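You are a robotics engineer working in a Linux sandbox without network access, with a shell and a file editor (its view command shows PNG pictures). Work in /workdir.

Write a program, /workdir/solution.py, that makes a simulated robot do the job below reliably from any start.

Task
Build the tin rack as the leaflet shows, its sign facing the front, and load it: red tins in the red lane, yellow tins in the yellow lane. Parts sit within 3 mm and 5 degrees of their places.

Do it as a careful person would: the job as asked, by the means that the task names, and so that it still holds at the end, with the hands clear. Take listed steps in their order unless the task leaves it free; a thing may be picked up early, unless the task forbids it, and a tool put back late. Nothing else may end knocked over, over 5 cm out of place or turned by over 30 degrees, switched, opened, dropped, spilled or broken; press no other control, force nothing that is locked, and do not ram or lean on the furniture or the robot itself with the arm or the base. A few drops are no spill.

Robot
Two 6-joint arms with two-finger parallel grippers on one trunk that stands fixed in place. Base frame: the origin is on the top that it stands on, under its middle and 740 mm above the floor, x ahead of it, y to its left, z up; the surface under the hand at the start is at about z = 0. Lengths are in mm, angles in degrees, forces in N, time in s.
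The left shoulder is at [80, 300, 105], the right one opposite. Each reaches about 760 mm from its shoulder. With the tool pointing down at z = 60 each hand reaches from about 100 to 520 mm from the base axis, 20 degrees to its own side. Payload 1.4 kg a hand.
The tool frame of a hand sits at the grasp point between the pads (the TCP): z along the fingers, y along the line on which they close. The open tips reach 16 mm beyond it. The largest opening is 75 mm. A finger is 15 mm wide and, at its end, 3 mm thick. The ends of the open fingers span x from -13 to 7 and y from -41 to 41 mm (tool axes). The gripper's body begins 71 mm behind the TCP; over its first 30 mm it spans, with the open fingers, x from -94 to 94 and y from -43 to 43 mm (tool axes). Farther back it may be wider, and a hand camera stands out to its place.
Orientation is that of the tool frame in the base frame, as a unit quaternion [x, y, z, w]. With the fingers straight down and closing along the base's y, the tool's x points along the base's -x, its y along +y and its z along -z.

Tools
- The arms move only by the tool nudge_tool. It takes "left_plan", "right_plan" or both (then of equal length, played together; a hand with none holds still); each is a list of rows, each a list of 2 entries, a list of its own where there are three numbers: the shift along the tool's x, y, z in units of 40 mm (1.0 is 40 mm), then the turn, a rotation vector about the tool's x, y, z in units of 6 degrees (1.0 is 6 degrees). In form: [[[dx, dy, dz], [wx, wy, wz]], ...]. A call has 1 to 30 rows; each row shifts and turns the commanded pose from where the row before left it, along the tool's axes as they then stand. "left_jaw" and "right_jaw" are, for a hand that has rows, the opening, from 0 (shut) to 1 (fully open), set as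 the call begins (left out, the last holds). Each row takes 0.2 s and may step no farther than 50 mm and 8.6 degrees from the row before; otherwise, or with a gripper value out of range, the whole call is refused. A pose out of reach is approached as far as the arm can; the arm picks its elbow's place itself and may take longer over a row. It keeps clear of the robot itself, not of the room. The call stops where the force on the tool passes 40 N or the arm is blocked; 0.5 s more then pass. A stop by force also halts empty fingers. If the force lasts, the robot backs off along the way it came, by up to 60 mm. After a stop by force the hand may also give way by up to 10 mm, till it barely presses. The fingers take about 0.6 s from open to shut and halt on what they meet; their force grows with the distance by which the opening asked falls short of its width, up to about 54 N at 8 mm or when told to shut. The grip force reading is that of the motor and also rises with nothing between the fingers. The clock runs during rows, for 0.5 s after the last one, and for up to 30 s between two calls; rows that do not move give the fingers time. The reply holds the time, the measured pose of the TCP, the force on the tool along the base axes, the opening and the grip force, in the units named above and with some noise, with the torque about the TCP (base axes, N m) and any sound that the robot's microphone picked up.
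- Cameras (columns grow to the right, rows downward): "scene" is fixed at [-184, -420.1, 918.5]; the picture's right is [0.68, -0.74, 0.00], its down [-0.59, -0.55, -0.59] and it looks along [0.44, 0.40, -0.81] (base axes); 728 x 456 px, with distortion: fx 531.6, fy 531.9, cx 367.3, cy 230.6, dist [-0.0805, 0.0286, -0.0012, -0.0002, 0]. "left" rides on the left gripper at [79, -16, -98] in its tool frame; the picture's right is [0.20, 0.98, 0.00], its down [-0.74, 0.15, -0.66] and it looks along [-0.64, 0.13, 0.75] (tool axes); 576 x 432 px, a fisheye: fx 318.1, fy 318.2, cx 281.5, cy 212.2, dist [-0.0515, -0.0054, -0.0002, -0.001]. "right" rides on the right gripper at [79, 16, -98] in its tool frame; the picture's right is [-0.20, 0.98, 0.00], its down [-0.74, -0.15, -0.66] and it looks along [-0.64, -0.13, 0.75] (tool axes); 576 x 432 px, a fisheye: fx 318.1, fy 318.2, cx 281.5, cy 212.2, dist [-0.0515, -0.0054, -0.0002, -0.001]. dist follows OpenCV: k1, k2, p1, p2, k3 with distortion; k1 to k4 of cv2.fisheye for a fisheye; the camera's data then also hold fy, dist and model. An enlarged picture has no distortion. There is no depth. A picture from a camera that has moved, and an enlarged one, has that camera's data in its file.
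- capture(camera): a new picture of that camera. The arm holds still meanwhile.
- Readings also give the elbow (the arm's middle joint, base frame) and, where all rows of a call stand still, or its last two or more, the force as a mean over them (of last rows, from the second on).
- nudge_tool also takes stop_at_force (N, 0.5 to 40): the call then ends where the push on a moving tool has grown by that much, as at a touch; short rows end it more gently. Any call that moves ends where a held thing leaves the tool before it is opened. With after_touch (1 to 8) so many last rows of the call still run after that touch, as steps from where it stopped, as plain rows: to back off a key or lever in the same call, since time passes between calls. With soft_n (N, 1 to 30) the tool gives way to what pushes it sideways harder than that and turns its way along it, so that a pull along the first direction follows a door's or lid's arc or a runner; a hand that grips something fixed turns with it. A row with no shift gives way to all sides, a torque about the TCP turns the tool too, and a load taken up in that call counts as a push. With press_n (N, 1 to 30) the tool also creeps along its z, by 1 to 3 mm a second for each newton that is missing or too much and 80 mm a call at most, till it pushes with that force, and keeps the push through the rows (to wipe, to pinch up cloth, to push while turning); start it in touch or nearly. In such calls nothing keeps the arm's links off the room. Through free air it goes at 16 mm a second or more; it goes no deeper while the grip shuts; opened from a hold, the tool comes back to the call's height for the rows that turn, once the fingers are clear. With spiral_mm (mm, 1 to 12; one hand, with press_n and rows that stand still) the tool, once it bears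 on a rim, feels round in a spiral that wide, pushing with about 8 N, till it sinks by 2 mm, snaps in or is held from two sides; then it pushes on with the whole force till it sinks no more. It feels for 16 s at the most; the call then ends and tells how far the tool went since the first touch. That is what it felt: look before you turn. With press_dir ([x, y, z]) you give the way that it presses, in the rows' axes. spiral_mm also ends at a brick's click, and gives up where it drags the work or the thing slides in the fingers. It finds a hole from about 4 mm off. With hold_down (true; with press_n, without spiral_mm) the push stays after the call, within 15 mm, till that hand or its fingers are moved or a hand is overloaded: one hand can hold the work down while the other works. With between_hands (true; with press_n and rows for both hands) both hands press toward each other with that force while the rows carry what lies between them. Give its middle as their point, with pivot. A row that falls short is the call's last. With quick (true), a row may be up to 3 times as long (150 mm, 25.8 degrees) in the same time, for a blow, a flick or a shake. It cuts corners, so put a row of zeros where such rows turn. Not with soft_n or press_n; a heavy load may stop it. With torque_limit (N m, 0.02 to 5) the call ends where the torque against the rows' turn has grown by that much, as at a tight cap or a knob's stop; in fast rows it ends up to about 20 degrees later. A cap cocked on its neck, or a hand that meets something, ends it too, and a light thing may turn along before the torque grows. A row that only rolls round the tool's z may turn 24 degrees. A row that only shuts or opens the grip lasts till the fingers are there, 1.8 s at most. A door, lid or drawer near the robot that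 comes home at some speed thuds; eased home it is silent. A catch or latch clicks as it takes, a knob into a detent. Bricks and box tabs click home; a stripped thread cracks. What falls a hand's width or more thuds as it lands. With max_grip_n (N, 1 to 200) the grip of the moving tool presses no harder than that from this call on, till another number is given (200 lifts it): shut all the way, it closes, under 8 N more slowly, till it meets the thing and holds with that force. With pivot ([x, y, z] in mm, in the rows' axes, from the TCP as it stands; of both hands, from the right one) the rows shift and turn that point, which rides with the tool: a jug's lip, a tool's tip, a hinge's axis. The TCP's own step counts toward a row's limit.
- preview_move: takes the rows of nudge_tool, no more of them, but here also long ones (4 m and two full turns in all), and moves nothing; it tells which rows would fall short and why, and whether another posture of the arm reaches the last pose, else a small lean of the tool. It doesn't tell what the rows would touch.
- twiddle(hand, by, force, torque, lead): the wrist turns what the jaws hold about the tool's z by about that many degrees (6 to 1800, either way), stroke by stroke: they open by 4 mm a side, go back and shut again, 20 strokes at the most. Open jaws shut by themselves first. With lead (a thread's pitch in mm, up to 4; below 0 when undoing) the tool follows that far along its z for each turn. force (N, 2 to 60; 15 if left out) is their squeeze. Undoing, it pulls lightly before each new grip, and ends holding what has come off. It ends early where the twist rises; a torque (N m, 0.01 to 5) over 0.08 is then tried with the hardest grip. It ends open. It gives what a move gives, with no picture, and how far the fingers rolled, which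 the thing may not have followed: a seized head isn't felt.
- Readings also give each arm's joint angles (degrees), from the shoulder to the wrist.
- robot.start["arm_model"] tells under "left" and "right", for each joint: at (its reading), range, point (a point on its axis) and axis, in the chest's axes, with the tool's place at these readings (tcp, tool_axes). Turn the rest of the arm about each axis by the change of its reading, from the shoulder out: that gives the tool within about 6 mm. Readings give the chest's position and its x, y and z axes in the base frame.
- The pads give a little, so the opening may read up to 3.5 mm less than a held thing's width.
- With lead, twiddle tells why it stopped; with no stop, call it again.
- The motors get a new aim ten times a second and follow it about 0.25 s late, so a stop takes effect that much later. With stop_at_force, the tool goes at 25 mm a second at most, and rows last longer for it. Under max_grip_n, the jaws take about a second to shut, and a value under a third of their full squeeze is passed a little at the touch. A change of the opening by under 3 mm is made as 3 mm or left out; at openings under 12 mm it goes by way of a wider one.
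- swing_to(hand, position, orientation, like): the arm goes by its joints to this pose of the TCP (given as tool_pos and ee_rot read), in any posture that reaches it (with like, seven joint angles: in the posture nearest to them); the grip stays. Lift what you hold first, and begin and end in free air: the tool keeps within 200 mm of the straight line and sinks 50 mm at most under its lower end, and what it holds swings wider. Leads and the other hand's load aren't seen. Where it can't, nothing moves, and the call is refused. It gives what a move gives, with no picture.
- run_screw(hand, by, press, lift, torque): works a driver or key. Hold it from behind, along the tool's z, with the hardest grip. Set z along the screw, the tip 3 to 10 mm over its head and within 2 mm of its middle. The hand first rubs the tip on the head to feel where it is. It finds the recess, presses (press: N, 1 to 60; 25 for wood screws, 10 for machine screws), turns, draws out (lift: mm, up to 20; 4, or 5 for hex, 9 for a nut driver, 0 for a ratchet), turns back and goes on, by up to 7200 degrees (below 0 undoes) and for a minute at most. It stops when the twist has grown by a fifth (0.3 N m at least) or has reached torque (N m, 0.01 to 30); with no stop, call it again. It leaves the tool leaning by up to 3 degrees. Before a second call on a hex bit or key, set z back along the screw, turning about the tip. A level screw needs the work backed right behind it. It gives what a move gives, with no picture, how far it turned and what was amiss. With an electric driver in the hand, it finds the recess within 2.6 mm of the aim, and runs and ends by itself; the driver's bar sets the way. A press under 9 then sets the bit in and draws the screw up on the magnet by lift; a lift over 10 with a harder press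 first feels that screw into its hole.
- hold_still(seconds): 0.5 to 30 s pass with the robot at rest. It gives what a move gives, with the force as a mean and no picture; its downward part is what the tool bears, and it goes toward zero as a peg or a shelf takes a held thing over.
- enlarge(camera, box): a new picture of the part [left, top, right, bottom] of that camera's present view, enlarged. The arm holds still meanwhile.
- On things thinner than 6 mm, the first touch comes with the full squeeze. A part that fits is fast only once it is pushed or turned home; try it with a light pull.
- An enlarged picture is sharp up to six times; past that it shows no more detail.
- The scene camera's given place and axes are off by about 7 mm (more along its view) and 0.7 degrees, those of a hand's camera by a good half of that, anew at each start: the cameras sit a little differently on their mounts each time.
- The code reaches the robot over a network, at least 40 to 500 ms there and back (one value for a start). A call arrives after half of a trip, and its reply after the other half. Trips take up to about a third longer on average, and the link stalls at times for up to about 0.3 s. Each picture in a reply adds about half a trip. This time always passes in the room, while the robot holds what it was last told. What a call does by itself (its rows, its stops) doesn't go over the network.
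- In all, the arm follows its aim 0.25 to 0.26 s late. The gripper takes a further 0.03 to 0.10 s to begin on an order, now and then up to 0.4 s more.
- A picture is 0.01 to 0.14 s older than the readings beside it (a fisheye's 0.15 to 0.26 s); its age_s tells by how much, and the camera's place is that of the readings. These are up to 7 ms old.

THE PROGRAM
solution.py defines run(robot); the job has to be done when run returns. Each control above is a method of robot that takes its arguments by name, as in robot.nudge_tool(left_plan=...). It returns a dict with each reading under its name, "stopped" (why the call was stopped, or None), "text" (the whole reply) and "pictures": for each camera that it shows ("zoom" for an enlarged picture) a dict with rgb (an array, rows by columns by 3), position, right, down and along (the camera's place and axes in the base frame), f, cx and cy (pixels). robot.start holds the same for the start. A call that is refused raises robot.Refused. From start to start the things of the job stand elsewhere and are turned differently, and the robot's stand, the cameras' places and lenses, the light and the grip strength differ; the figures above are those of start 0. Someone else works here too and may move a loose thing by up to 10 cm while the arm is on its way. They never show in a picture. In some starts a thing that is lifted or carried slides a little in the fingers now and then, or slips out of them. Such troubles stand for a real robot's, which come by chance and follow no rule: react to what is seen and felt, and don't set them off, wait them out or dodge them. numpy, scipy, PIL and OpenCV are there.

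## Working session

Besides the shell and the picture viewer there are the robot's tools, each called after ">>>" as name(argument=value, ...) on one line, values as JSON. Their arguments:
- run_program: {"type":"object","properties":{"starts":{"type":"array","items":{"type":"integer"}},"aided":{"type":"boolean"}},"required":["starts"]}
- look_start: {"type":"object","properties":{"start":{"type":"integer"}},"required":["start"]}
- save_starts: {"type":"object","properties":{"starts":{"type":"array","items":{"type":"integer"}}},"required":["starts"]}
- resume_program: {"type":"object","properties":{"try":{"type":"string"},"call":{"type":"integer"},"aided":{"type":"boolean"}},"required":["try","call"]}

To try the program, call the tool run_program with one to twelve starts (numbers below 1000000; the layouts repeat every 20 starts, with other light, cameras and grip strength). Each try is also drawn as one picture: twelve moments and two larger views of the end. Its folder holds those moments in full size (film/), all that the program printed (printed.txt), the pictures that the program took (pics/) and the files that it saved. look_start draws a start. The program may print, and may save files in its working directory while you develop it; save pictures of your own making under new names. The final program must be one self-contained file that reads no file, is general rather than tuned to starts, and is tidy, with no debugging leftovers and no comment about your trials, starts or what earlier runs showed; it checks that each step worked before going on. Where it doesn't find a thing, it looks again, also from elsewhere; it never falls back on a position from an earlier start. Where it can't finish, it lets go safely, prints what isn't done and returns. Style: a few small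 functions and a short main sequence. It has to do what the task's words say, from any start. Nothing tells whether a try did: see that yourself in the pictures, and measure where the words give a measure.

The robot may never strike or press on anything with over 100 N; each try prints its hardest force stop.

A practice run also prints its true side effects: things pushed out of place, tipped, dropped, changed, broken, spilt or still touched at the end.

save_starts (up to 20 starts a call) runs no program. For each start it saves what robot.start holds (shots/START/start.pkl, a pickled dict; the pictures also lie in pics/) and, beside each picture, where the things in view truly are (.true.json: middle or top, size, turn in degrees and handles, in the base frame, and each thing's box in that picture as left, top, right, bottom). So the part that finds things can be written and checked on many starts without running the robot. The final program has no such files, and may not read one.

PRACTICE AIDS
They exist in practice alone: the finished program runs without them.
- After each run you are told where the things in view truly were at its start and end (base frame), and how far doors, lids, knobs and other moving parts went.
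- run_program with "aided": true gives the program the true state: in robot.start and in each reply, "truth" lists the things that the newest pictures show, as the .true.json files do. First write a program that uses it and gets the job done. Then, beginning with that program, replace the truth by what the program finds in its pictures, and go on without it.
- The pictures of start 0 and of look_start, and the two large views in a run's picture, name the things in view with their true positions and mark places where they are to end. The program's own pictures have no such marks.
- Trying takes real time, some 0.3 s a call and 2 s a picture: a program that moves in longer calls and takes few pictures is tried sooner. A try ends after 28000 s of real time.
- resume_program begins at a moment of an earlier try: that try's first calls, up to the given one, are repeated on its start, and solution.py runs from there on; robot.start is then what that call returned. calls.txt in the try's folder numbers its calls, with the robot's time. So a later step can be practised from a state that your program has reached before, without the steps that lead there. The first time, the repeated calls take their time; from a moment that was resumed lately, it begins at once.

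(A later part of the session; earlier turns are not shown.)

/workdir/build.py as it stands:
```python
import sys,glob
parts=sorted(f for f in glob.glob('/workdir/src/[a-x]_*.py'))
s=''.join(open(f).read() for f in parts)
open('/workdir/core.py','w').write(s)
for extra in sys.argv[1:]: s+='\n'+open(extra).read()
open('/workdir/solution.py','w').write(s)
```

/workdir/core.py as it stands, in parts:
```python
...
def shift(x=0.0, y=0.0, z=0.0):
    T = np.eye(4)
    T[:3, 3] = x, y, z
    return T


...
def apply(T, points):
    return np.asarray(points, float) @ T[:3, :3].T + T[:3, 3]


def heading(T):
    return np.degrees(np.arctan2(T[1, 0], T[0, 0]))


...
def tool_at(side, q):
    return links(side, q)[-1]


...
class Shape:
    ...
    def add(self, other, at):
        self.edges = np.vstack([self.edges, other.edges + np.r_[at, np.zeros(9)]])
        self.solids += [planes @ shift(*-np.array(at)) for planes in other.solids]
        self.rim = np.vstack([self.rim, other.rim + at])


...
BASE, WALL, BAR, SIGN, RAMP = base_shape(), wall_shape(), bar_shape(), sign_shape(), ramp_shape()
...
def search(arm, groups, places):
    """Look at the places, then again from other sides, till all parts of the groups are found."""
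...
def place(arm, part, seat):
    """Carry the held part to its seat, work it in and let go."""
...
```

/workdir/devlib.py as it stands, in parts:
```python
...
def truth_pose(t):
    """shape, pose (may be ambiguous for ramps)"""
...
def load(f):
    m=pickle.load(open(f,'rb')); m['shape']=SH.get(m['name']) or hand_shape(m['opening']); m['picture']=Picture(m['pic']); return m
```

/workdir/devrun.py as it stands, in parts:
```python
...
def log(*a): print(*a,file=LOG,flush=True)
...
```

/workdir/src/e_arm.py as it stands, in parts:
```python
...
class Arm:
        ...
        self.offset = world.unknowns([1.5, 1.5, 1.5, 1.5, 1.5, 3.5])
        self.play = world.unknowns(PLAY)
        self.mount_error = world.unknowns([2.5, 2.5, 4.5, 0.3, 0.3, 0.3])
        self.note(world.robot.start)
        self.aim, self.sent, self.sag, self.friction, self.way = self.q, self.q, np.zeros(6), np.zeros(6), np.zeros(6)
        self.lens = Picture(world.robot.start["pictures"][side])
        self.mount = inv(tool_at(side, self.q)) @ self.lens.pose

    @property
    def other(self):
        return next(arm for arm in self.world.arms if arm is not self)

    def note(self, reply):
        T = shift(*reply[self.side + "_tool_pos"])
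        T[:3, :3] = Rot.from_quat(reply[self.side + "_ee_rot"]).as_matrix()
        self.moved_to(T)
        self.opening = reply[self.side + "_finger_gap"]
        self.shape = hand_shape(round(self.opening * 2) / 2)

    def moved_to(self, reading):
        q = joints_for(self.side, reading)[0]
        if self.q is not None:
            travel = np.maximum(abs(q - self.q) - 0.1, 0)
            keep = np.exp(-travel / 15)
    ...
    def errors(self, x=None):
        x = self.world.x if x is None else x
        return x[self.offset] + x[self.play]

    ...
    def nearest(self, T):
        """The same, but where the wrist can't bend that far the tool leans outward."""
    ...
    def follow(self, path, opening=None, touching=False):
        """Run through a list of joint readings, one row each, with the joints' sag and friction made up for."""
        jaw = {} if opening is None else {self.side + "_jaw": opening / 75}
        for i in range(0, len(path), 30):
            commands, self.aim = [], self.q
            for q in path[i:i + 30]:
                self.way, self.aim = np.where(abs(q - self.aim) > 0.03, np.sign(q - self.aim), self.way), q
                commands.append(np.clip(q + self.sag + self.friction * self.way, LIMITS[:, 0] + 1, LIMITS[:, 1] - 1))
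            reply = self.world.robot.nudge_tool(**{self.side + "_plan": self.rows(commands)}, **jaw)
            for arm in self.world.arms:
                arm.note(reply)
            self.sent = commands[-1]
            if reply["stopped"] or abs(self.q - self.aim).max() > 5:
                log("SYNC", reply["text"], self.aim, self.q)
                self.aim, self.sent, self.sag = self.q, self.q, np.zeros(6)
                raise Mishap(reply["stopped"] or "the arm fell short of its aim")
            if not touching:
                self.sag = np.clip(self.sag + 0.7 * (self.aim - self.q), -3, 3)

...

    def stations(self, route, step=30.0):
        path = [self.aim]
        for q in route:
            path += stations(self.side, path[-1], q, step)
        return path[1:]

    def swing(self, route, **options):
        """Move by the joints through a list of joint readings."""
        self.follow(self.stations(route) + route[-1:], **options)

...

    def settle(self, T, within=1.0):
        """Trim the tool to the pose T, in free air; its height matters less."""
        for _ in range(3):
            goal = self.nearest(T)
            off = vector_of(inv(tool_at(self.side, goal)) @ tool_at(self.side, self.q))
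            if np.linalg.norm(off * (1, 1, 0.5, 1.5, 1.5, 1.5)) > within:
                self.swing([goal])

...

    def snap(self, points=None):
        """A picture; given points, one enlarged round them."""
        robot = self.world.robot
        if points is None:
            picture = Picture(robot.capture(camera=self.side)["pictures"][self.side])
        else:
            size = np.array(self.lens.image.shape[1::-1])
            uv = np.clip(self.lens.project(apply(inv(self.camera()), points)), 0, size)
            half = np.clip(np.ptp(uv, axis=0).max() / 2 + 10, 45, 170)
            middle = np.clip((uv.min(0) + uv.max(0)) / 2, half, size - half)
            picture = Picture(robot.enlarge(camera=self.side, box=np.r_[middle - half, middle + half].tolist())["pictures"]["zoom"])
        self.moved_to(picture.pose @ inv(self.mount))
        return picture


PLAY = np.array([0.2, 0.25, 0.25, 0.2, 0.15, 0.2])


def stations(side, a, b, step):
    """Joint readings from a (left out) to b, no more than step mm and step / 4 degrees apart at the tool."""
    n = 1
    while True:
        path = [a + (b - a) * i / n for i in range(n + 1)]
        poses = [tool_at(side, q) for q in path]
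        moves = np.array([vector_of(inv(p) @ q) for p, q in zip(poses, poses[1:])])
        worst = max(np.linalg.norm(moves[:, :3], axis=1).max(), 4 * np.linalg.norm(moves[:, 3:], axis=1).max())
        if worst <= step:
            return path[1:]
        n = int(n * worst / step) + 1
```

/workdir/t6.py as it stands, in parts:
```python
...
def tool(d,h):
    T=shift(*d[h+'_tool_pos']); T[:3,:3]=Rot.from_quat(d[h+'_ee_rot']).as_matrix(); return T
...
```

View /workdir/runs/019_start0/film.png

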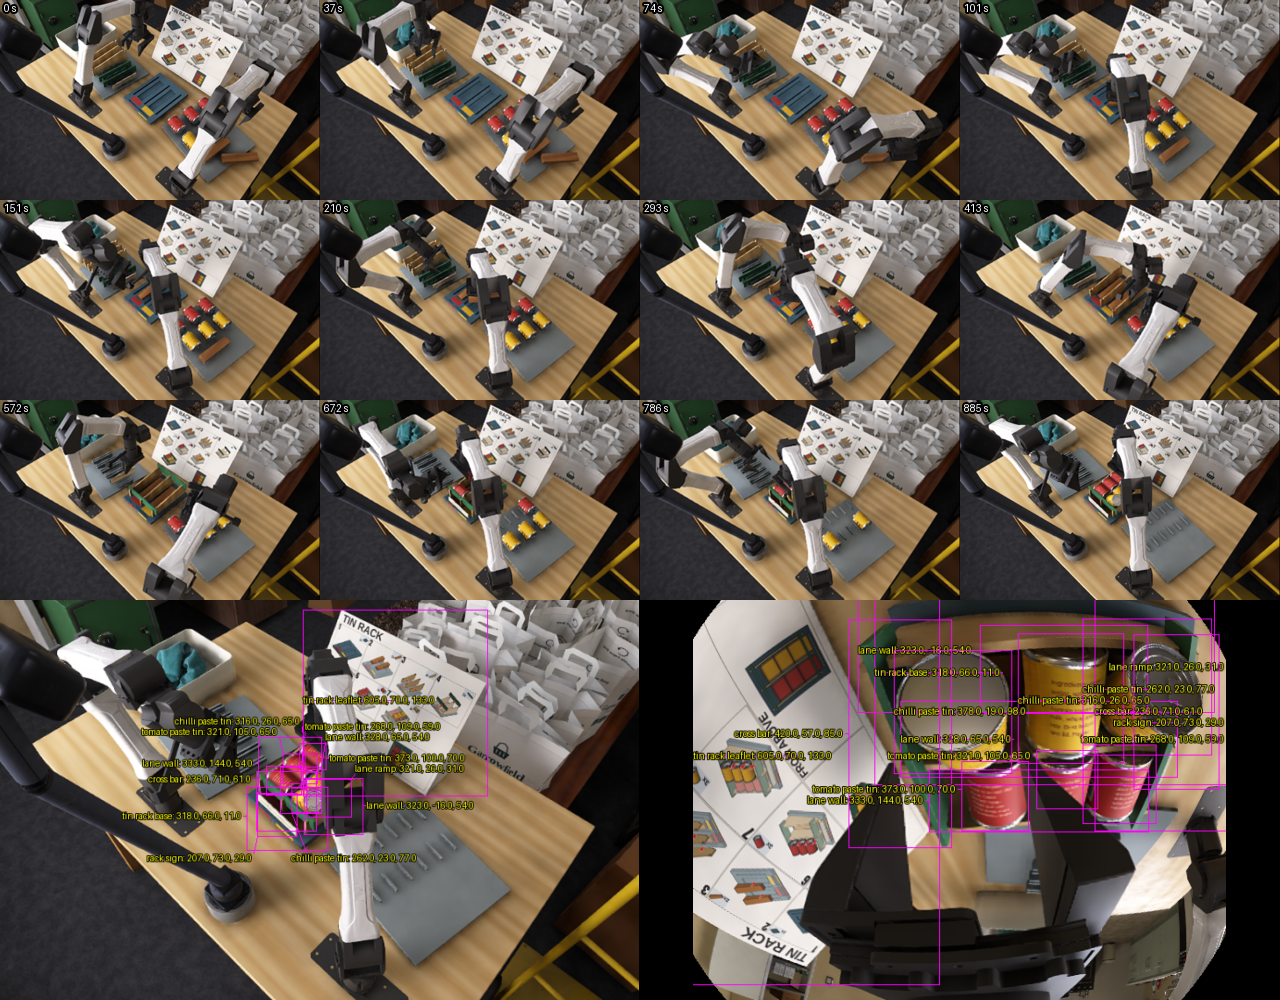

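```bash
cd /workdir; python3 - <<'E'
import re
L=open('runs/019_start0/log.txt').read().split('\n')
rows=0;calls=0;fit=0;nf=0;pics=set()
for l in L:
    m=re.match(r'#(\d+) (\d+)s ([lr]) (\d+)',l)
    if m: rows+=int(m[4]);calls+=1
    m=re.match(r'  o(\d+).* ([\d.]+)s$',l)
    if m: fit+=float(m[2]);nf+=1;pics.add(m[1])
print(rows,calls,rows*.2+calls*.5,'fit',fit,nf,len(pics))
E
sed -n 542,586p runs/019_start0/log.txt | sed 's/  */ /g' | cut -c1-190; head -c 600 runs/019_start0/calls.txt
```

```text
2121 320 584.2 fit 51.30000000000015 337 164
== checkpoint 8 call 362
grip red tin 0.83 [ 0. 0. -1.55] [-0.26 0. -0.97] [ 0. -1. 0.] [-40. -31. 63.8 10. 0. 0. ] right
watch 44.89 [-93.9 -33.76 131. 68.05 45.58 -40.73]
#364 606s l 9 {'left_jaw': 1.0} p [189.5 154.5 182.2] f [ 0. -0. 2.] q [ 94 -34 130 68 135 -41] g 74.5 left joints allow a turn about the tool's z of: [80.0, -190.0]
#366 610s r 9 {'right_jaw': 1.0} p [ 342.4 -155.4 93.6] f [-1. -2. -1.] q [ 28 7 103 61 80 -55] g 74.9 right joints allow a turn about the tool's z of: [180.0, -60.0]
 o113 r red tin 0.83/0.61/75 d [ 1.1 0.62 -1.27 0.15 0.26 -0.36] s [2.71 2.55 2.19 0.38 0.54 0.82] 0.2s
#368 612s r 4 p [ 345.7 -141.9 57.3] f [0. 0. 1.] q [ 30 10 108 52 80 -53] g 74.9 right joints allow a turn about the tool's z of: [180.0, -60.0]
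 o114 r red tin 0.73/0.37/74 d [ 0.65 0.94 -0.42 0.07 0. 0.16] s [1.33 1.37 1.49 0.33 0.39 0.34] 0.2s
#370 614s r 3 p [ 346.4 -134.9 36. ] f [ 0. -0. -0.] q [ 31 12 111 47 80 -52] g 74.9 right joints allow a turn about the tool's z of: [180.0, -60.0]
#371 616s r 3 {'right_jaw': 0.0} p [ 346.5 -135.2 36. ] f [-1. -1. 0.] q [ 31 12 111 47 80 -52] g 52.3 right joints allow a turn about the tool's z of: [180.0, -60.0]
#372 618s r 7 p [ 345.3 -135.7 82. ] f [-0. -1. -3.] q [ 31 10 102 58 80 -52] g 52.3 right joints allow a turn about the tool's z of: [180.0, -60.0]
#374 623s r 19 p [293.5 110.2 135.8] f [-0. -3. -2.] q [ 64 42 46 76 94 -29] g 52.3 right joints allow a turn about the tool's z of: [150.0, -90.0]
 o115 l base 0.74/0.48/134 d [ 3.45 0.45 1.57 -0.05 -0.56 0.19] s [2.79 1.48 2.3 0.19 0.55 0.35] 0.4s
 o115 l red tin 0.58/0.31/43 d [ 0.92 -2.29 -3.1 -0.22 0.23 0.16] s [2.77 2.16 3.54 0.75 1.72 0.81] 0.1s
 o115 l red tin 0.61/0.35/44 d [ 2.59 -0.71 -5.7 -0.08 0.63 0.07] s [ 5.72 2.16 10.61 0.75 4.35 0.81] 0.2s
 o115 l red tin 0.66/0.42/44 d [ 3.26 -0.1 -6.64 -0.03 0.7 0.03] s [11.52 2.16 18.37 0.75 20.47 0.81] 0.8s
 o116 r base 0.89/0.59/75 d [-3.32 1.9 2.85 0.25 0.68 -0.01] s [2.46 2.17 2.67 0.27 0.47 0.37] 0.1s
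 o116 r red tin 0.85/0.73/55 d [-1.85 -0.26 -0.23 -0. -1.29 -0.51] s [2.24 0.61 2.25 0.7 1.66 0.72] 0.2s
#377 628s r 2 p [295.1 112.4 116.9] f [ 2. 5. -0.] q [ 64 38 56 67 94 -29] g 52.3 right joints allow a turn about the tool's z of: [150.0, -90.0]
#378 629s r 2 p [296. 109.7 125.2] f [ 2. 4. -1.] q [ 64 36 57 66 93 -29] g 52.3 right joints allow a turn about the tool's z of: [150.0, -90.0]
#379 630s r 2 p [295.8 109.5 125.3] f [-2. -4. -4.] q [ 64 36 57 66 93 -29] g 52.3 right joints allow a turn about the tool's z of: [150.0, -90.0]
#380 631s r 2 p [296.1 110.2 125.1] f [-2. -3. -2.] q [ 64 37 57 66 93 -29] g 52.3 right joints allow a turn about the tool's z of: [150.0, -90.0]
 o117 l base 0.78/0.47/156 d [ 0.02 0.08 0.02 -0.01 0.05 0.05] s [1.3 0.58 1.26 0.08 0.29 0.17] 0.4s
 o117 l red tin 0.45/0.25/42 d [ 2.91 -1.85 -1.52 -0.19 0.02 0.16] s [1.99 1.36 2.68 0.74 0.87 0.36] 0.1s
 o117 l red tin 0.55/0.29/42 d [ 4. -0.52 -4.23 -0.05 1.57 0.1 ] s [ 5.38 1.37 10.35 0.74 4.09 0.36] 0.2s
 o117 l red tin 0.52/0.29/42 d [ 4.38 -0.17 -4.8 -0.01 1.62 0.08] s [11.36 1.37 18.22 0.75 20.41 0.36] 0.8s
 o118 r base 0.98/0.92/54 d [-1.83 2.17 0.84 0.15 0.37 -0.18] s [2.37 1.35 2.49 0.25 0.46 0.26] 0.1s
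 o118 r red tin 0.73/0.63/55 d [-0.06 0. 0.01 0. 0.06 -0.03] s [1.21 0.16 1.04 0.7 0.75 0.23] 0.1s
#383 635s r 2 p [297.6 110.8 123.4] f [-1. 0. 1.] q [ 64 37 57 66 93 -29] g 52.3 right joints allow a turn about the tool's z of: [150.0, -90.0]
entry [ 0.19 8.38 50.69 -0.06 -0. 0.04] sag [-0.23 -1.03 1.07 -1.47 -0.07 0.24]
#384 639s r 12 p [298.5 110.9 71.1] f [1. 4. 3.] q [ 64 36 69 54 94 -30] g 52.3 right joints allow a turn about the tool's z of: [150.0, -90.0]
felt [-0.39 0.67 0.24 0.06 -0.04 0.18]
 o119 l base 0.80/0.58/173 d [-0.26 0.11 -0.04 -0.02 0.09 0.18] s [1.36 0.73 1.25 0.07 0.28 0.25] 0.4s
 o119 l red tin 0.35/0.10/23 d [ 2.36 -0.46 0.17 -0.1 -0.1 0.03] s [1.89 1.02 2.08 0.73 0.84 0.27] 0.1s
 o119 l red tin 0.26/0.09/23 d [-0.81 0. -0.9 0. 0.17 -0. ] s [ 5.35 1.03 10.21 0.73 4.09 0.27] 0.1s
 o119 l red tin 0.65/0.19/26 d [-12.01 0.22 21.1 0.15 -25.47 -0.02] s [11.34 1.03 18.15 0.73 20.41 0.27] 0.5s
 o120 r base 0.79/0.29/19 d [-2.03 0.33 1.91 0.19 0.37 -0.07] s [1.88 0.9 1.8 0.2 0.37 0.22] 0.3s
 o120 r red tin 0.77/0.53/52 d [ 0.08 0.01 -0.05 0. -0.04 0.01] s [1.17 0.12 1.03 0.7 0.75 0.17] 0.1s
seen [-1.02 1.46 0.16 0.2 -0.1 0.01] 1.8 0.6
#387 643s r 3 {'right_jaw': 0.8} p [298.8 112.6 72. ] f [-0. -0. -0.] q [ 64 36 69 54 94 -30] g 60.5 right joints allow a turn about the tool's z of: [150.0, -90.0]
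#388 644s r 5 p [290.6 98.9 126.9] f [ 1. -0. -3.] q [ 64 32 64 63 94 -29] g 60.5 right joints allow a turn about the tool's z of: [150.0, -90.0]
 o121 l base 0.78/0.64/172 d [ 0.18 -0.19 0.05 -0.02 0.03 -0.06] s [1.16 0.46 1.21 0.06 0.27 0.13] 0.4s
 o121 l red tin 0.82/0.44/38 d [ 0.84 -1.32 -0.32 0. 0.73 0.27] s [1.51 2. 1.03 0.06 1.01 1. ] 0.1s
final True [ 0.82 -1.31 -0.3 0. 0.73 0.26] 1.9 0.1
== checkpoint 9 call 389
1 1.6 s nudge_tool
2 3.0 s nudge_tool
3 4.3 s nudge_tool
4 5.5 s nudge_tool
5 6.8 s nudge_tool
6 8.4 s nudge_tool
7 9.6 s nudge_tool
8 10.9 s nudge_tool
9 12.1 s nudge_tool
10 13.3 s nudge_tool
11 13.8 s preview_move
12 16.3 s nudge_tool
13 16.6 s capture
14 17.9 s preview_move
15 19.6 s nudge_tool
16 19.9 s capture
17 20.7 s preview_move
18 25.5 s nudge_tool
19 25.8 s capture
20 26.6 s preview_move
21 29.2 s nudge_tool
22 29.5 s capture
23 31.3 s preview_move
24 35.4 s nudge_tool
25 35.7 s capture
26 36.6 s preview_move
27 40.0 s nudge_tool
28 40.3 s capture
29 41.1 s preview_move
30 42.9 s n
```

```bash
cd /workdir; cp solution.py /tmp/sol_prev.py; cat > solution.py <<'E'
import time
def run(robot):
    t0=time.time()
    robot.hold_still(seconds=20)
    print(round(t0%10000), round(time.time()%10000))
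E
```

```text
(no output)
```

>>> run_program(starts=[0])

```text
start 0: the program ran to its end; ended at 21 s after 1 calls; force stops 0; side effects: none; picture: runs/021_start0/film.png
truly, at the start (base frame, mm): tin rack base middle [318.0, 66.0, 11.0], turned -94.0 degrees; lane wall middle [310.0, 468.0, 51.0], turned -99.0 degrees; lane wall middle [303.0, 423.0, 51.0], turned -99.0 degrees; lane wall middle [296.0, 377.0, 51.0], turned -99.0 degrees; cross bar middle [289.0, 332.0, 27.0], turned -9.0 degrees; cross bar middle [282.0, 286.0, 27.0], turned -9.0 degrees; lane ramp middle [279.0, -310.0, 25.0], turned 80.0 degrees; lane ramp middle [317.0, -409.0, 25.0], turned 47.0 degrees; tomato paste tin middle [255.0, -119.0, 36.0], turned -101.0 degrees; tomato paste tin middle [341.0, -137.0, 36.0], turned -101.0 degrees; tomato paste tin middle [428.0, -155.0, 36.0], turned -101.0 degrees; chilli paste tin middle [235.0, -217.0, 36.0], turned -101.0 degrees; chilli paste tin middle [321.0, -235.0, 36.0], turned -101.0 degrees; chilli paste tin middle [407.0, -253.0, 36.0], turned -101.0 degrees; rack sign middle [275.0, 241.0, 27.0], turned -9.0 degrees; tin board middle [318.0, -248.0, 9.0], turned -102.0 degrees
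truly, at the end (base frame, mm): tin rack base middle [318.0, 66.0, 11.0], turned -94.0 degrees; lane wall middle [310.0, 468.0, 51.0], turned -99.0 degrees; lane wall middle [303.0, 423.0, 51.0], turned -99.0 degrees; lane wall middle [296.0, 377.0, 51.0], turned -99.0 degrees; cross bar middle [289.0, 332.0, 27.0], turned -9.0 degrees; cross bar middle [282.0, 286.0, 27.0], turned -9.0 degrees; lane ramp middle [279.0, -310.0, 25.0], turned 80.0 degrees; lane ramp middle [317.0, -409.0, 25.0], turned 47.0 degrees; tomato paste tin middle [255.0, -119.0, 36.0], turned -101.0 degrees; tomato paste tin middle [341.0, -137.0, 36.0], turned -101.0 degrees; tomato paste tin middle [428.0, -155.0, 36.0], turned -101.0 degrees; chilli paste tin middle [235.0, -217.0, 36.0], turned -101.0 degrees; chilli paste tin middle [321.0, -235.0, 36.0], turned -101.0 degrees; chilli paste tin middle [407.0, -253.0, 36.0], turned -101.0 degrees; rack sign middle [275.0, 241.0, 27.0], turned -9.0 degrees; tin board middle [318.0, -248.0, 9.0], turned -102.0 degrees
6670 6678
```

>>> run_program(starts=[0])

```text
start 0: the program ran to its end; ended at 21 s after 1 calls; force stops 0; side effects: none; picture: runs/022_start0/film.png
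truly, at the start (base frame, mm): tin rack base middle [318.0, 66.0, 11.0], turned -94.0 degrees; lane wall middle [310.0, 468.0, 51.0], turned -99.0 degrees; lane wall middle [303.0, 423.0, 51.0], turned -99.0 degrees; lane wall middle [296.0, 377.0, 51.0], turned -99.0 degrees; cross bar middle [289.0, 332.0, 27.0], turned -9.0 degrees; cross bar middle [282.0, 286.0, 27.0], turned -9.0 degrees; lane ramp middle [279.0, -310.0, 25.0], turned 80.0 degrees; lane ramp middle [317.0, -409.0, 25.0], turned 47.0 degrees; tomato paste tin middle [255.0, -119.0, 36.0], turned -101.0 degrees; tomato paste tin middle [341.0, -137.0, 36.0], turned -101.0 degrees; tomato paste tin middle [428.0, -155.0, 36.0], turned -101.0 degrees; chilli paste tin middle [235.0, -217.0, 36.0], turned -101.0 degrees; chilli paste tin middle [321.0, -235.0, 36.0], turned -101.0 degrees; chilli paste tin middle [407.0, -253.0, 36.0], turned -101.0 degrees; rack sign middle [275.0, 241.0, 27.0], turned -9.0 degrees; tin board middle [318.0, -248.0, 9.0], turned -102.0 degrees
truly, at the end (base frame, mm): tin rack base middle [318.0, 66.0, 11.0], turned -94.0 degrees; lane wall middle [310.0, 468.0, 51.0], turned -99.0 degrees; lane wall middle [303.0, 423.0, 51.0], turned -99.0 degrees; lane wall middle [296.0, 377.0, 51.0], turned -99.0 degrees; cross bar middle [289.0, 332.0, 27.0], turned -9.0 degrees; cross bar middle [282.0, 286.0, 27.0], turned -9.0 degrees; lane ramp middle [279.0, -310.0, 25.0], turned 80.0 degrees; lane ramp middle [317.0, -409.0, 25.0], turned 47.0 degrees; tomato paste tin middle [255.0, -119.0, 36.0], turned -101.0 degrees; tomato paste tin middle [341.0, -137.0, 36.0], turned -101.0 degrees; tomato paste tin middle [428.0, -155.0, 36.0], turned -101.0 degrees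; chilli paste tin middle [235.0, -217.0, 36.0], turned -101.0 degrees; chilli paste tin middle [321.0, -235.0, 36.0], turned -101.0 degrees; chilli paste tin middle [407.0, -253.0, 36.0], turned -101.0 degrees; rack sign middle [275.0, 241.0, 27.0], turned -9.0 degrees; tin board middle [318.0, -248.0, 9.0], turned -102.0 degrees
6709 6718
```

```bash
cd /workdir; sed -n 423,506p runs/019_start0/log.txt | sed 's/  */ /g; s/[a-z]* joints allow.*//; s/ s \[.*//' | cut -c1-150
```

```text
== checkpoint 6 call 287
grip cross bar 0.87 [16. 0. 31.] [ 0. 0. -1.] [0. 1. 0.] [ 0. -82.5 44.2 0. 0. 0. ] left
watch 3.58 None
#289 481s l 16 {'left_jaw': 0.4} p [302.1 282.8 105. ] f [-2. -1. 0.] q [ 4 3 106 71 88 -7] g 28.1 
 o089 l cross bar 0.95/0.89/114 d [ 0.15 0.43 -0.5 0. 0.06 -0.18]
#291 483s l 4 p [297.4 284.6 62.1] f [ 0. -0. 1.] q [ 4 5 114 62 88 -8] g 28.1 
 o090 l cross bar 0.93/0.64/123 d [ 0.78 0.29 -0.46 -0.06 -0.01 -0.05]
#293 485s l 3 p [297.9 285.3 38.1] f [-2. -0. 0.] q [ 4 7 117 57 89 -8] g 28.1 
#294 487s l 3 {'left_jaw': 0.0} p [298.1 284.2 38.1] f [0. 0. 0.] q [ 4 7 117 57 88 -8] g 5.1 
#295 489s l 7 p [296.5 284.6 85.8] f [-0. -0. -2.] q [ 4 5 109 68 88 -8] g 5.1 
#297 494s l 17 p [238.5 49. 135.3] f [ 1. -1. 6.] q [ 59 14 87 78 88 -39] g 5.1 
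 o091 r base 0.99/0.93/162 d [-0.04 0.01 0.01 -0. 0. -0. ]
 o091 r cross bar 0.23/0.09/156 d [ 0.81 0.03 -2.25 0.01 0.51 -0.3 ]
 o091 r cross bar 0.24/0.12/147 d [ 0.67 -0.11 -0.99 0.04 -1.16 -0.3 ]
 o091 r cross bar 0.75/0.56/130 d [ -0.76 -4.42 -22.77 0.45 -26.46 0.25]
 o092 l base 0.97/0.72/188 d [-0.3 -2.33 -0.49 -0.34 0. 0.01]
 o092 l cross bar 0.66/0.46/87 d [ 2.39 1.17 0.58 -0.33 -0.27 -0.2 ]
#300 498s l 4 p [235.2 43.1 123.8] f [-3. 1. 4.] q [ 65 24 79 86 100 -30] g 5.1 
#301 500s l 2 p [235.7 43.3 123. ] f [-2. -5. 10.] q [ 65 24 79 86 100 -30] g 5.1 
#302 501s l 2 p [236. 43.6 122.7] f [-2. -5. 12.] q [ 65 24 79 86 101 -30] g 5.1 
#303 502s l 2 p [236.6 44.1 121.8] f [-2. -7. 13.] q [ 65 24 79 86 101 -30] g 5.1 
 o093 r base 0.98/0.89/147 d [-0.04 0.03 0.05 -0.01 0.01 -0.03]
 o093 r cross bar 0.77/0.41/145 d [ 0.05 -2.4 -2.39 -0.44 0.93 -0.14]
 o094 l base 1.00/0.98/255 d [-0.62 -1.1 -1.77 -0.42 0.22 -0.08]
 o094 l cross bar 0.66/0.47/79 d [ 0.25 0.08 0.37 -0.2 0. -0. ]
#306 505s l 2 p [237. 45.5 121.1] f [-3. -6. 12.] q [ 65 24 80 86 101 -30] g 5.1 
#307 506s l 2 p [238. 45.6 120.4] f [-5. -6. 14.] q [ 65 24 80 85 101 -30] g 5.1 
#308 507s l 2 p [238.6 45.7 119.9] f [-5. -7. 14.] q [ 64 24 80 85 100 -30] g 5.1 
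entry [ 10.64 4.45 29.84 7.51 -13.5 0. ] sag [ 1.62 2.67 2.44 -1.95 0.87 -0.73]
#309 514s l 30 p [241.1 42.9 107.7] f [-5. -6. 28.] q [ 65 29 77 87 101 -30] g 5.1 
felt [ 10.71 6.25 18.84 6.2 -10.05 -0.19]
 o095 r base 1.00/1.00/133 d [-0.1 -0.18 0.01 -0.03 0.01 -0.04]
 o095 r cross bar 0.38/0.15/100 d [-0.36 1.12 0.92 0.18 -0.11 0.04]
 o095 r cross bar 0.79/0.50/106 d [-6.7 0.08 7.33 -0.02 9.93 0.03]
seen [ 3.28 5.74 25.06 6.18 -0.13 0.42] 7.3 25.6
#311 517s l 4 p [243.3 42.8 110.2] f [-2. -7. 10.] q [ 62 25 80 84 97 -34] g 5.1 
#312 518s l 2 p [242.8 43.6 110.6] f [ 0. -5. 7.] q [ 62 25 80 83 97 -34] g 5.1 
#313 519s l 2 p [242.7 43.6 111. ] f [-1. -3. 3.] q [ 62 25 80 83 97 -34] g 5.1 
#314 520s l 2 p [241.8 44.3 111.9] f [-1. -2. -1.] q [ 62 25 80 84 96 -34] g 5.1 
 o096 r base 1.00/1.00/137 d [-0.06 0.1 0.09 0.01 0.01 -0.01]
 o096 r cross bar 0.41/0.13/128 d [ 0.39 -0.04 2.8 0.03 0.55 -0.05]
 o096 r cross bar 0.89/0.56/129 d [-3.04 -0.49 -0.21 -0.14 5.22 -0.1 ]
 o097 l base 0.82/0.37/332 d [-2.94 -1.5 0.84 -0.28 0.31 0.11]
 o097 l cross bar 0.68/0.46/84 d [ 3.05 -0. 1.63 -0.12 0.04 0.02]
#317 524s l 2 p [242.2 51.1 111.4] f [ 2. -8. 2.] q [ 61 24 81 84 95 -36] g 5.1 
#318 525s l 2 p [240.3 51.4 114.7] f [ 1. -3. -0.] q [ 61 24 81 85 94 -36] g 5.1 
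#319 526s l 2 p [235.2 59.1 117.1] f [ 2. -2. -0.] q [ 61 24 81 87 94 -35] g 5.1 
entry [-7.78 -4.27 34.78 -0.26 0.53 0.27] sag [ 0.3 -0.26 0.89 1.35 0.31 0.26]
#320 533s l 30 p [237.5 61.8 97.2] f [ 1. -2. 13.] q [ 61 24 86 82 95 -35] g 5.1 
felt [-11.31 -1.79 15.45 0.52 1.21 0.19]
 o098 r base 0.98/0.95/157 d [ 0.13 -0.12 -0.05 0.01 -0.01 -0.02]
 o098 r cross bar 0.58/0.22/98 d [-0.95 1.23 1.29 0.17 -0.51 0.19]
 o098 r cross bar 0.58/0.18/84 d [-6.31 0.17 -0.59 -0.01 0.11 0.1 ]
 o098 r cross bar 0.61/0.17/83 d [-9.13 -0.35 -1.66 -0.08 0.39 0.03]
 o099 l base 0.91/0.59/253 d [ 3.18 -1.51 -1.29 -0.24 -0.29 -0.12]
 o099 l cross bar 0.64/0.47/81 d [ 0.58 -0.04 -0.82 -0.04 -0.43 0.02]
seen [-13.21 -0.42 15.77 0.69 1.28 0.49] 13.3 18.0
#323 537s l 4 p [234.9 59.3 115.6] f [-2. 0. -1.] q [ 61 24 81 86 94 -35] g 5.1 
#324 538s l 2 p [236.6 51.5 118.1] f [-0. 1. -1.] q [ 62 23 80 86 94 -36] g 5.1 
#325 540s l 2 p [237.1 50.1 117.6] f [-0. 1. -1.] q [ 62 23 80 85 94 -36] g 5.1 
#326 541s l 2 p [237.1 49.3 117.4] f [-2. 2. -1.] q [ 62 23 80 85 94 -35] g 5.1 
 o100 r base 0.97/0.90/132 d [ 0. -0.02 -0.03 -0.01 -0. -0.01]
 o100 r cross bar 0.88/0.75/145 d [ 0.11 -0.32 -1.85 -0.15 -0.71 0.02]
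 o101 l base 0.99/0.78/284 d [-0.99 -0.15 0.78 -0. 0.13 -0.07]
 o101 l cross bar 0.69/0.47/85 d [ 0.15 -0.04 0.06 -0.06 0.01 -0. ]
#329 544s l 2 p [237.5 48.2 116.4] f [ 1. -2. 0.] q [ 62 23 81 85 94 -35] g 5.1 
#330 545s l 2 p [236.9 50.1 117.3] f [ 0. 1. -0.] q [ 62 23 81 85 95 -35] g 5.1 
#331 546s l 2 p [238.2 49.1 116.6] f [-1. 2. -1.] q [ 62 23 81 85 95 -35] g 5.1 
entry [ 2.09 1.69 32.78 1.45 -2.44 -0.03] sag [-0.07 0.07 0.19 0.03 0.28 0.3 ]
#332 553s l 30 p [235.7 51.2 82.3] f [ 0. -0. 4.] q [ 62 26 86 80 95 -35] g 5.1 
felt [-1.74 -1.61 -0.02 0.45 0.28 -0.14]
 o102 r base 0.94/0.73/135 d [-0.1 -0.08 0.01 -0.01 0. -0.03]
 o102 r cross bar 0.53/0.14/73 d [-0.03 0.86 -0.01 0.13 0.16 0.09]
 o102 r cross bar 0.51/0.15/70 d [-3.71 0.12 -0.3 0.02 1.17 0.03]
 o102 r cross bar 0.54/0.17/68 d [-5.62 -0.27 -0.61 -0.05 1.6 -0.01]
 o103 l base 1.00/1.00/180 d [ 0.08 -0.45 0.19 -0.08 -0. 0.04]
 o103 l cross bar 0.69/0.49/77 d [-0.11 -0.03 -0.31 -0.03 -0.02 -0. ]
seen [-1.54 -0.7 -0.86 0.42 0.43 -0.02] 1.7 -0.1
#335 557s l 3 {'left_jaw': 0.2} p [235.4 51.6 82.7] f [-0. 0. 0.] q [ 62 26 86 80 95 -35] g 16.0 
#336 558s l 5 p [232. 41.1 134.8] f [ 0. 0. -1.] q [ 64 21 79 85 95 -33] g 16.0 
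 o104 r base 0.98/0.88/162 d [-0.03 -0.02 -0.02 0.01 -0.01 0. ]
 o104 r cross bar 0.83/0.38/168 d [ 0.57 0.89 -1.6 0.48 -0.42 -0.2 ]
final True [-1.82 -0.7 -1.52 1. 0.03 -0.2 ] 2.5 -1.4
== checkpoint 7 call 337
```

```bash
cd /workdir; for r in 014 015 016 017 018 019; do echo == $r; python3 - $r <<'E'
import re,sys,glob
L=open(glob.glob(f'runs/{sys.argv[1]}*/log.txt')[0]).read().split('\n')
st=0
for l in L:
    if "_jaw': 0.0}" in l: st=1; t0=l.split()[1]; out=[]; last=None; continue
    if st:
        m=re.match(r'#(\d+) (\d+)s',l)
        if m:
            g=re.search(r' g ([\d.]+)',l)[1]
            if last: print(t0,out,last); st=0
            out.append((m[2],g))
        m=re.match(r'  (o\d+) (.) (ramp|wall|cross bar|sign|red tin|yellow tin) +(\S+) d (\[.*?\])',l)
        if m and (last is None or last[0]==m[1]): last=(m[1],m[3],m[4],re.sub(' +',' ',m[5]))
E
done
```

```text
== 014
41s [('43', '5.1')] ('o011', 'wall', '1.00/80', '[ 0.34 0.44 0.07 0.12 -0.04 -0.13]')
100s [('103', '5.1')] ('o021', 'wall', '1.00/82', '[-0.23 0.13 0.05 -0.18 0.05 -0.14]')
167s [('169', '5.1')] ('o031', 'wall', '1.00/83', '[-0.68 0.37 -0.16 0.2 0.17 -0.06]')
== 015
73s [('76', '33.5'), ('78', '74.9'), ('86', '33.1'), ('88', '33.1')] ('o015', 'ramp', '0.60/48', '[ -3.88 -3.4 38.91 -0.23 -18.42 0.03]')
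== 016
80s [('83', '33.5'), ('90', '33.1')] ('o015', 'ramp', '0.88/0.70/161', '[ 4.41 -1.86 -4.18 -0.05 -4.22 -0.72]')
145s [('147', '33.5'), ('149', '33.5')] ('o023', 'ramp', '1.00/1.00/78', '[-4.3 0.46 -2.54 -0.41 1.07 -0.08]')
== 017
78s [('80', '2.0'), ('83', '2.0')] ('o003', 'sign', '0.98/0.92/104', '[ 0.85 1.58 -1.31 0.67 0.31 0.62]')
131s [('135', '5.1'), ('140', '5.1')] ('o013', 'cross bar', '0.95/0.79/239', '[ 6.01 7.72 -10.59 0.18 -2.81 2.46]')
== 018
74s [('76', '5.1'), ('81', '5.1')] ('o015', 'wall', '0.90/0.69/185', '[ 0.12 -0.84 -0.69 0.46 -0.27 -0.04]')
== 019
80s [('83', '33.5'), ('90', '33.5')] ('o015', 'ramp', '0.96/0.73/136', '[ 0.66 0.99 -0.31 0.58 -0.05 -0.2 ]')
123s [('125', '33.1'), ('128', '33.1')] ('o023', 'ramp', '1.00/1.00/63', '[-2.08 -0.98 -2.45 -0.21 -0.12 0.17]')
201s [('204', '33.1'), ('210', '33.1')] ('o037', 'ramp', '0.94/0.83/160', '[ 2.55 0.85 -3.74 -0.06 0.01 -0.81]')
240s [('242', '33.5'), ('245', '33.5')] ('o045', 'ramp', '0.94/0.80/156', '[ 1.33 2.89 0.37 0.27 -0.38 0.26]')
283s [('285', '5.1'), ('289', '5.1')] ('o053', 'wall', '0.97/0.79/176', '[ 2.88 -0.18 -0.07 -0.24 0.09 0.17]')
332s [('334', '5.1'), ('343', '5.1'), ('344', '5.1')] ('o064', 'wall', '0.91/0.58/200', '[-3.21 -1.8 -8.69 0.05 -0.16 -0.11]')
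380s [('382', '5.1'), ('391', '5.1'), ('396', '5.1')] ('o072', 'wall', '0.89/0.75/206', '[-3.23 -0.45 -7.27 -0.22 -3.32 -0.09]')
429s [('431', '5.1'), ('437', '5.1')] ('o080', 'cross bar', '0.98/0.95/164', '[-0.89 1.61 0.21 0.27 -0.13 0.12]')
487s [('489', '5.1'), ('494', '5.1')] ('o091', 'cross bar', '0.75/0.56/130', '[ -0.76 -4.42 -22.77 0.45 -26.46 0.25]')
570s [('572', '2.0'), ('578', '2.0')] ('o107', 'sign', '0.97/0.92/72', '[-0.21 -0.11 -1.03 -0.2 0.01 0.11]')
616s [('618', '52.3'), ('623', '52.3')] ('o115', 'red tin', '0.66/0.42/44', '[ 3.26 -0.1 -6.64 -0.03 0.7 0.03]')
664s [('666', '52.3'), ('671', '52.3')] ('o124', 'red tin', '0.77/0.38/48', '[-1.85 -2.67 -1.56 -0.2 -0.28 0.39]')
712s [('714', '52.3'), ('719', '52.3')] ('o133', 'red tin', '0.68/0.48/47', '[-0.12 -0.64 -0.75 -0.07 0.6 -0.02]')
760s [('762', '52.3'), ('766', '52.3')] ('o141', 'yellow tin', '1.00/1.00/26', '[-1.12 -1.78 5.4 0.19 3.95 0.28]')
806s [('808', '52.3'), ('812', '52.3')] ('o149', 'yellow tin', '0.98/0.89/44', '[-0.41 -2.25 -0.19 -0.16 0.23 -0.4 ]')
853s [('855', '52.3'), ('863', '52.3'), ('864', '52.3')] ('o158', 'yellow tin', '0.66/0.30/44', '[-0.64 0.18 -3.09 0.01 5.25 -0.02]')
```

```bash
cd /workdir; python3 build.py; cat > t11.py <<'E'
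from devlib import *
import json
for s in range(20):
    things={}
    for f in glob.glob(f'/workdir/shots/{s}/**/*.true.json',recursive=True):
        t=json.load(open(f)); t=t.get('things',t) if isinstance(t,dict) else t
        for x in t: things[(x['name'],tuple(x['centre']))]=x
    P=[truth_pose(x) for x in things.values()]
    base=[T for sh,T in P if sh is BASE][0]
    pts=np.vstack([apply(T,sh.rim) for sh,T in P if sh not in (None,BASE,RAMP)])
    best=max((np.linalg.norm(pts[:,:2]-(x,y),axis=1).min(),x,y) for x in range(200,300,10) for y in range(-40,160,5))
    names=sorted({x['name'] for x in things.values()})
    tb=[(x['centre'],x['yaw'],x['size']) for x in things.values() if x['name']=='tin board']
    print(s,base[:2,3],round(heading(base)),'free r',np.round(best),tb,[ (x['centre'],x['yaw']) for x in things.values() if x['name']=='lane ramp'])
print(names)
E
python3 t11.py
```

```text
0 [318.  66.] -94 free r [165. 200.  85.] [([318.0, -248.0, 9.0], -102.0, [310.0, 280.0, 17.0])] [([279.0, -310.0, 25.0], 80.0), ([317.0, -409.0, 25.0], 47.0)]
1 [353. 121.] -81 free r [186. 200. 115.] [([340.0, -217.0, 9.0], -89.0, [310.0, 280.0, 17.0])] [([341.0, -285.0, 25.0], -89.0), ([331.0, -379.0, 24.0], 126.0)]
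2 [304.  98.] -103 free r [184. 200. 125.] [([344.0, -212.0, 9.0], -92.0, [310.0, 280.0, 17.0])] [([342.0, -280.0, 25.0], -92.0), ([356.0, -366.0, 25.0], -92.0)]
3 [318. 132.] -85 free r [170. 200. 130.] [] [([556.0, -334.0, 16.0], 80.0), ([287.0, -364.0, 23.0], -10.0)]
4 [323.  27.] -91 free r [154. 290.  30.] [([317.0, -276.0, 9.0], -96.0, [310.0, 280.0, 17.0])] [([310.0, -344.0, 25.0], -96.0), ([263.0, -445.0, 23.0], 128.0)]
5 [307.  81.] -84 free r [166. 200.  95.] [] [([291.0, -429.0, 16.0], 90.0), ([484.0, -329.0, 25.0], 115.0)]
6 [270.  90.] -97 free r [166. 210.  75.] [] [([280.0, -305.0, 25.0], -88.0), ([384.0, -416.0, 22.0], -41.0)]
7 [339.  28.] 104 free r [165. 200.  40.] [([345.0, -270.0, 9.0], -90.0, [310.0, 280.0, 17.0])] [([381.0, -493.0, 16.0], 59.0), ([348.0, -356.0, 25.0], 97.0)]
8 [284. 118.] -84 free r [157. 240. 130.] [] [([551.0, -302.0, 16.0], 11.0), ([267.0, -355.0, 22.0], 47.0)]
9 [338.  67.] -95 free r [164. 200. 100.] [] [([356.0, -312.0, 25.0], 88.0), ([538.0, -351.0, 21.0], 84.0)]
10 [323.   0.] -83 free r [175. 200.  30.] [] [([314.0, -375.0, 25.0], -95.0), ([346.0, -490.0, 22.0], 172.0)]
11 [366.  44.] 91 free r [180. 200.  20.] [([337.0, -311.0, 9.0], -92.0, [310.0, 280.0, 17.0])] [([157.0, -111.0, 16.0], -13.0), ([324.0, -382.0, 25.0], -83.0)]
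12 [295. 117.] -94 free r [156. 290. 140.] [] [([540.0, -306.0, 16.0], 107.0), ([270.0, -385.0, 16.0], 70.0)]
13 [269.  31.] -87 free r [157. 200.  40.] [([299.0, -267.0, 9.0], -91.0, [310.0, 280.0, 17.0])] [([298.0, -335.0, 25.0], -91.0), ([234.0, -488.0, 16.0], -108.0)]
14 [359. -20.] -87 free r [185. 200. -25.] [] [([605.0, -347.0, 16.0], 63.0), ([292.0, -474.0, 25.0], 84.0)]
15 [295.  28.] 5 free r [166. 200.  45.] [] [([345.0, -338.0, 25.0], -90.0), ([469.0, -447.0, 23.0], -30.0)]
16 [319. 102.] -86 free r [167. 200. 130.] [] [([339.0, -251.0, 25.0], -89.0), ([270.0, -366.0, 22.0], -136.0)]
17 [350.  41.] -96 free r [166. 200.  35.] [([321.0, -276.0, 9.0], -87.0, [310.0, 280.0, 17.0])] [([250.0, -404.0, 25.0], -156.0), ([354.0, -453.0, 23.0], 165.0)]
18 [349.  35.] -82 free r [172. 200.  35.] [] [([334.0, -355.0, 25.0], -90.0), ([460.0, -455.0, 23.0], 66.0)]
19 [330. 139.] -89 free r [153. 200. 145.] [([330.0, -165.0, 9.0], -97.0, [310.0, 280.0, 17.0])] [([322.0, -233.0, 25.0], -97.0), ([386.0, -351.0, 23.0], 40.0)]
['chilli paste tin', 'cross bar', 'lane ramp', 'lane wall', 'rack sign', 'tin board', 'tin rack base', 'tomato paste tin']
```

```bash
cd /workdir; cp -r src src_v2; python3 - <<'E'
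import re
def sub(path,old,new,count=1):
    s=open(path).read(); assert old in s,(path,old); open(path,'w').write(s.replace(old,new,count))
# ---- arm
p='src/e_arm.py'
sub(p,"            commands, self.aim = [], self.q\n","            commands = []\n")
s=open(p).read()
a=s.index("    def settle(self"); b=s.index("    def snap(self")
s=s[:a]+'''    def apart(self, a, b, points):
        """How far points that ride with the tool lie apart at two joint readings; height counts less."""
        off = apply(tool_at(self.side, a), points) - apply(tool_at(self.side, b), points)
        return np.linalg.norm(off * (1, 1, 0.35), axis=1).max()

    def hover(self, goal, points):
        """Come down on the readings goal, each joint always from the same side, till the points are in place."""
        away = self.nearest(shift(z=10) @ tool_at(self.side, goal + self.errors())) - goal
        away = np.where(abs(away) > abs(RUN_UP), away, np.where(abs(away) > 0.2, np.copysign(RUN_UP, away), RUN_UP))
        for within in (0.6, 0.8, 1.0, 1.2):
            self.swing([goal + away, goal + away, goal + away / 2, goal])
            log("hover", round(self.apart(self.q, goal, points), 2), self.q - goal)
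            if self.apart(self.q, goal, points) < within:
                return

    def jaw(self, opening):
        """Open or shut the fingers with the arm at ease where it is."""
        self.aim, self.way = self.q, np.zeros(6)
        self.follow([self.q] * 3, opening, touching=True)

'''+s[b:]
s=s.replace("PLAY = np.array([0.2, 0.25, 0.25, 0.2, 0.15, 0.2])\n","PLAY = np.array([0.2, 0.25, 0.25, 0.2, 0.15, 0.2])\nRUN_UP = np.array([0.8, -0.8, 0.8, 0.8, -1.3, 1.2])\n")
s=s.replace('''    def stations(self, route, step=30.0):
        path = [self.aim]
        for q in route:
            path += stations(self.side, path[-1], q, step)''','''    def stations(self, route):
        path = [self.aim]
        for q in route:
            path += stations(self.side, path[-1], q)''')
s=s.replace('''def stations(side, a, b, step):
    """Joint readings from a (left out) to b, no more than step mm and step / 4 degrees apart at the tool."""''','''def stations(side, a, b):
    """Joint readings from a (left out) to b, no more than 36 mm and 7.2 degrees apart at the tool."""''')
s=s.replace('''        worst = max(np.linalg.norm(moves[:, :3], axis=1).max(), 4 * np.linalg.norm(moves[:, 3:], axis=1).max())
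        if worst <= step:
            return path[1:]
        n = int(n * worst / step) + 1''','''        worst = max(np.linalg.norm(moves[:, :3], axis=1).max() / 36, np.linalg.norm(moves[:, 3:], axis=1).max() / 7.2)
        if worst <= 1:
            return path[1:]
        n = int(n * worst) + 1''')
s=s.replace('''    @property
    def other(self):
        return next(arm for arm in self.world.arms if arm is not self)
''','''    @property
    def other(self):
        return next(arm for arm in self.world.arms if arm is not self)

    @property
    def load(self):
        return next((part for part in self.world.parts if part.parent is self), None)
''')
open(p,'w').write(s)
E
grep -n "commands" src/e_arm.py; python3 - <<'E'
import json,glob
for s in range(20):
    things={}
    for f in glob.glob(f'/workdir/shots/{s}/**/*.true.json',recursive=True):
        t=json.load(open(f)); t=t.get('things',t) if isinstance(t,dict) else t
        for x in t: things[(x['name'],tuple(x['centre']))]=x
    print(s,[(x['name'][-4:],x['yaw']) for x in things.values() if x['name'] in('lane wall','cross bar','rack sign')],[x['yaw'] for x in things.values() if 'paste' in x['name']])
E
```

```text
82:            commands = []
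85:                commands.append(np.clip(q + self.sag + self.friction * self.way, LIMITS[:, 0] + 1, LIMITS[:, 1] - 1))
86:            reply = self.world.robot.nudge_tool(**{self.side + "_plan": self.rows(commands)}, **jaw)
89:            self.sent = commands[-1]
0 [('wall', -99.0), ('wall', -99.0), ('wall', -99.0), (' bar', -9.0), (' bar', -9.0), ('sign', -9.0)] [-101.0, -101.0, -101.0, -101.0, -101.0, -101.0]
1 [('wall', -96.0), ('wall', -96.0), ('wall', -96.0), (' bar', -6.0), (' bar', -6.0), ('sign', -6.0)] [-90.0, -90.0, -90.0, -90.0, -90.0, -91.0]
2 [('wall', -90.0), ('wall', -90.0), ('wall', -90.0), (' bar', 0.0), (' bar', 0.0), ('sign', 0.0)] [-96.0, -96.0, -96.0, -96.0, -96.0, -96.0]
3 [('wall', -88.0), ('wall', -88.0), ('wall', -88.0), (' bar', 2.0), (' bar', 2.0), ('sign', 2.0)] [-83.0, -83.0, -83.0, -83.0, -83.0, -83.0]
4 [('wall', -86.0), ('wall', -86.0), ('wall', -86.0), (' bar', 4.0), (' bar', 4.0), ('sign', 4.0)] [-95.0, -95.0, -95.0, -95.0, -95.0, -96.0]
5 [('wall', -90.0), ('wall', -90.0), ('wall', -90.0), (' bar', 0.0), (' bar', 0.0), ('sign', 0.0)] [-103.0, -103.0, -103.0, -103.0, -103.0, -103.0]
6 [('wall', -90.0), ('wall', -90.0), ('wall', -90.0), (' bar', 0.0), (' bar', 0.0), ('sign', 0.0)] [-101.0, -101.0, -101.0, -101.0, -101.0, -102.0]
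7 [('wall', -91.0), ('wall', -91.0), ('wall', -91.0), (' bar', -1.0), (' bar', -1.0), ('sign', -1.0)] [-89.0, -90.0, -90.0, -89.0, -89.0, -90.0]
8 [('wall', -88.0), ('wall', -88.0), ('wall', -88.0), (' bar', 2.0), (' bar', 2.0), ('sign', 2.0)] [-84.0, -85.0, -85.0, -84.0, -84.0, -85.0]
9 [('wall', -91.0), ('wall', -91.0), ('wall', -91.0), (' bar', -1.0), (' bar', -1.0), ('sign', -1.0)] [-103.0, -103.0, -103.0, -103.0, -103.0, -104.0]
10 [('wall', -89.0), ('wall', -89.0), ('wall', -89.0), (' bar', 1.0), (' bar', 1.0), ('sign', 1.0)] [-100.0, -100.0, -100.0, -100.0, -100.0, -101.0]
11 [('wall', -91.0), ('wall', -91.0), ('wall', -91.0), (' bar', -1.0), (' bar', -1.0), ('sign', -1.0)] [-92.0, -92.0, -92.0, -92.0, -92.0, -92.0]
12 [('wall', -84.0), ('wall', -84.0), ('wall', -84.0), (' bar', 6.0), (' bar', 6.0), ('sign', 6.0)] [-91.0, -91.0, -92.0, -91.0, -91.0, -92.0]
13 [('wall', -94.0), ('wall', -94.0), ('wall', -94.0), (' bar', -4.0), (' bar', -4.0), ('sign', -4.0)] [-92.0, -92.0, -92.0, -92.0, -91.0, -92.0]
14 [('wall', -97.0), ('wall', -97.0), ('wall', -97.0), (' bar', -7.0), (' bar', -7.0), ('sign', -7.0)] [-76.0, -76.0, -76.0, -76.0, -76.0, -76.0]
15 [('wall', -90.0), ('wall', -90.0), ('wall', -90.0), (' bar', 0.0), (' bar', 0.0), ('sign', 0.0)] [-105.0, -106.0, -106.0, -105.0, -105.0, -106.0]
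16 [('wall', -81.0), ('wall', -81.0), ('wall', -81.0), (' bar', 9.0), (' bar', 9.0), ('sign', 9.0)] [-84.0, -84.0, -84.0, -84.0, -83.0, -84.0]
17 [('wall', -87.0), ('wall', -87.0), ('wall', -87.0), (' bar', 3.0), (' bar', 3.0), ('sign', 3.0)] [-79.0, -79.0, -79.0, -79.0, -78.0, -80.0]
18 [('wall', -90.0), ('wall', -90.0), ('wall', -90.0), (' bar', 0.0), (' bar', 0.0), ('sign', 0.0)] [-101.0, -101.0, -101.0, -101.0, -101.0, -102.0]
19 [('wall', -95.0), ('wall', -95.0), ('wall', -95.0), (' bar', -5.0), (' bar', -5.0), ('sign', -5.0)] [-104.0, -104.0, -104.0, -104.0, -103.0, -104.0]
```

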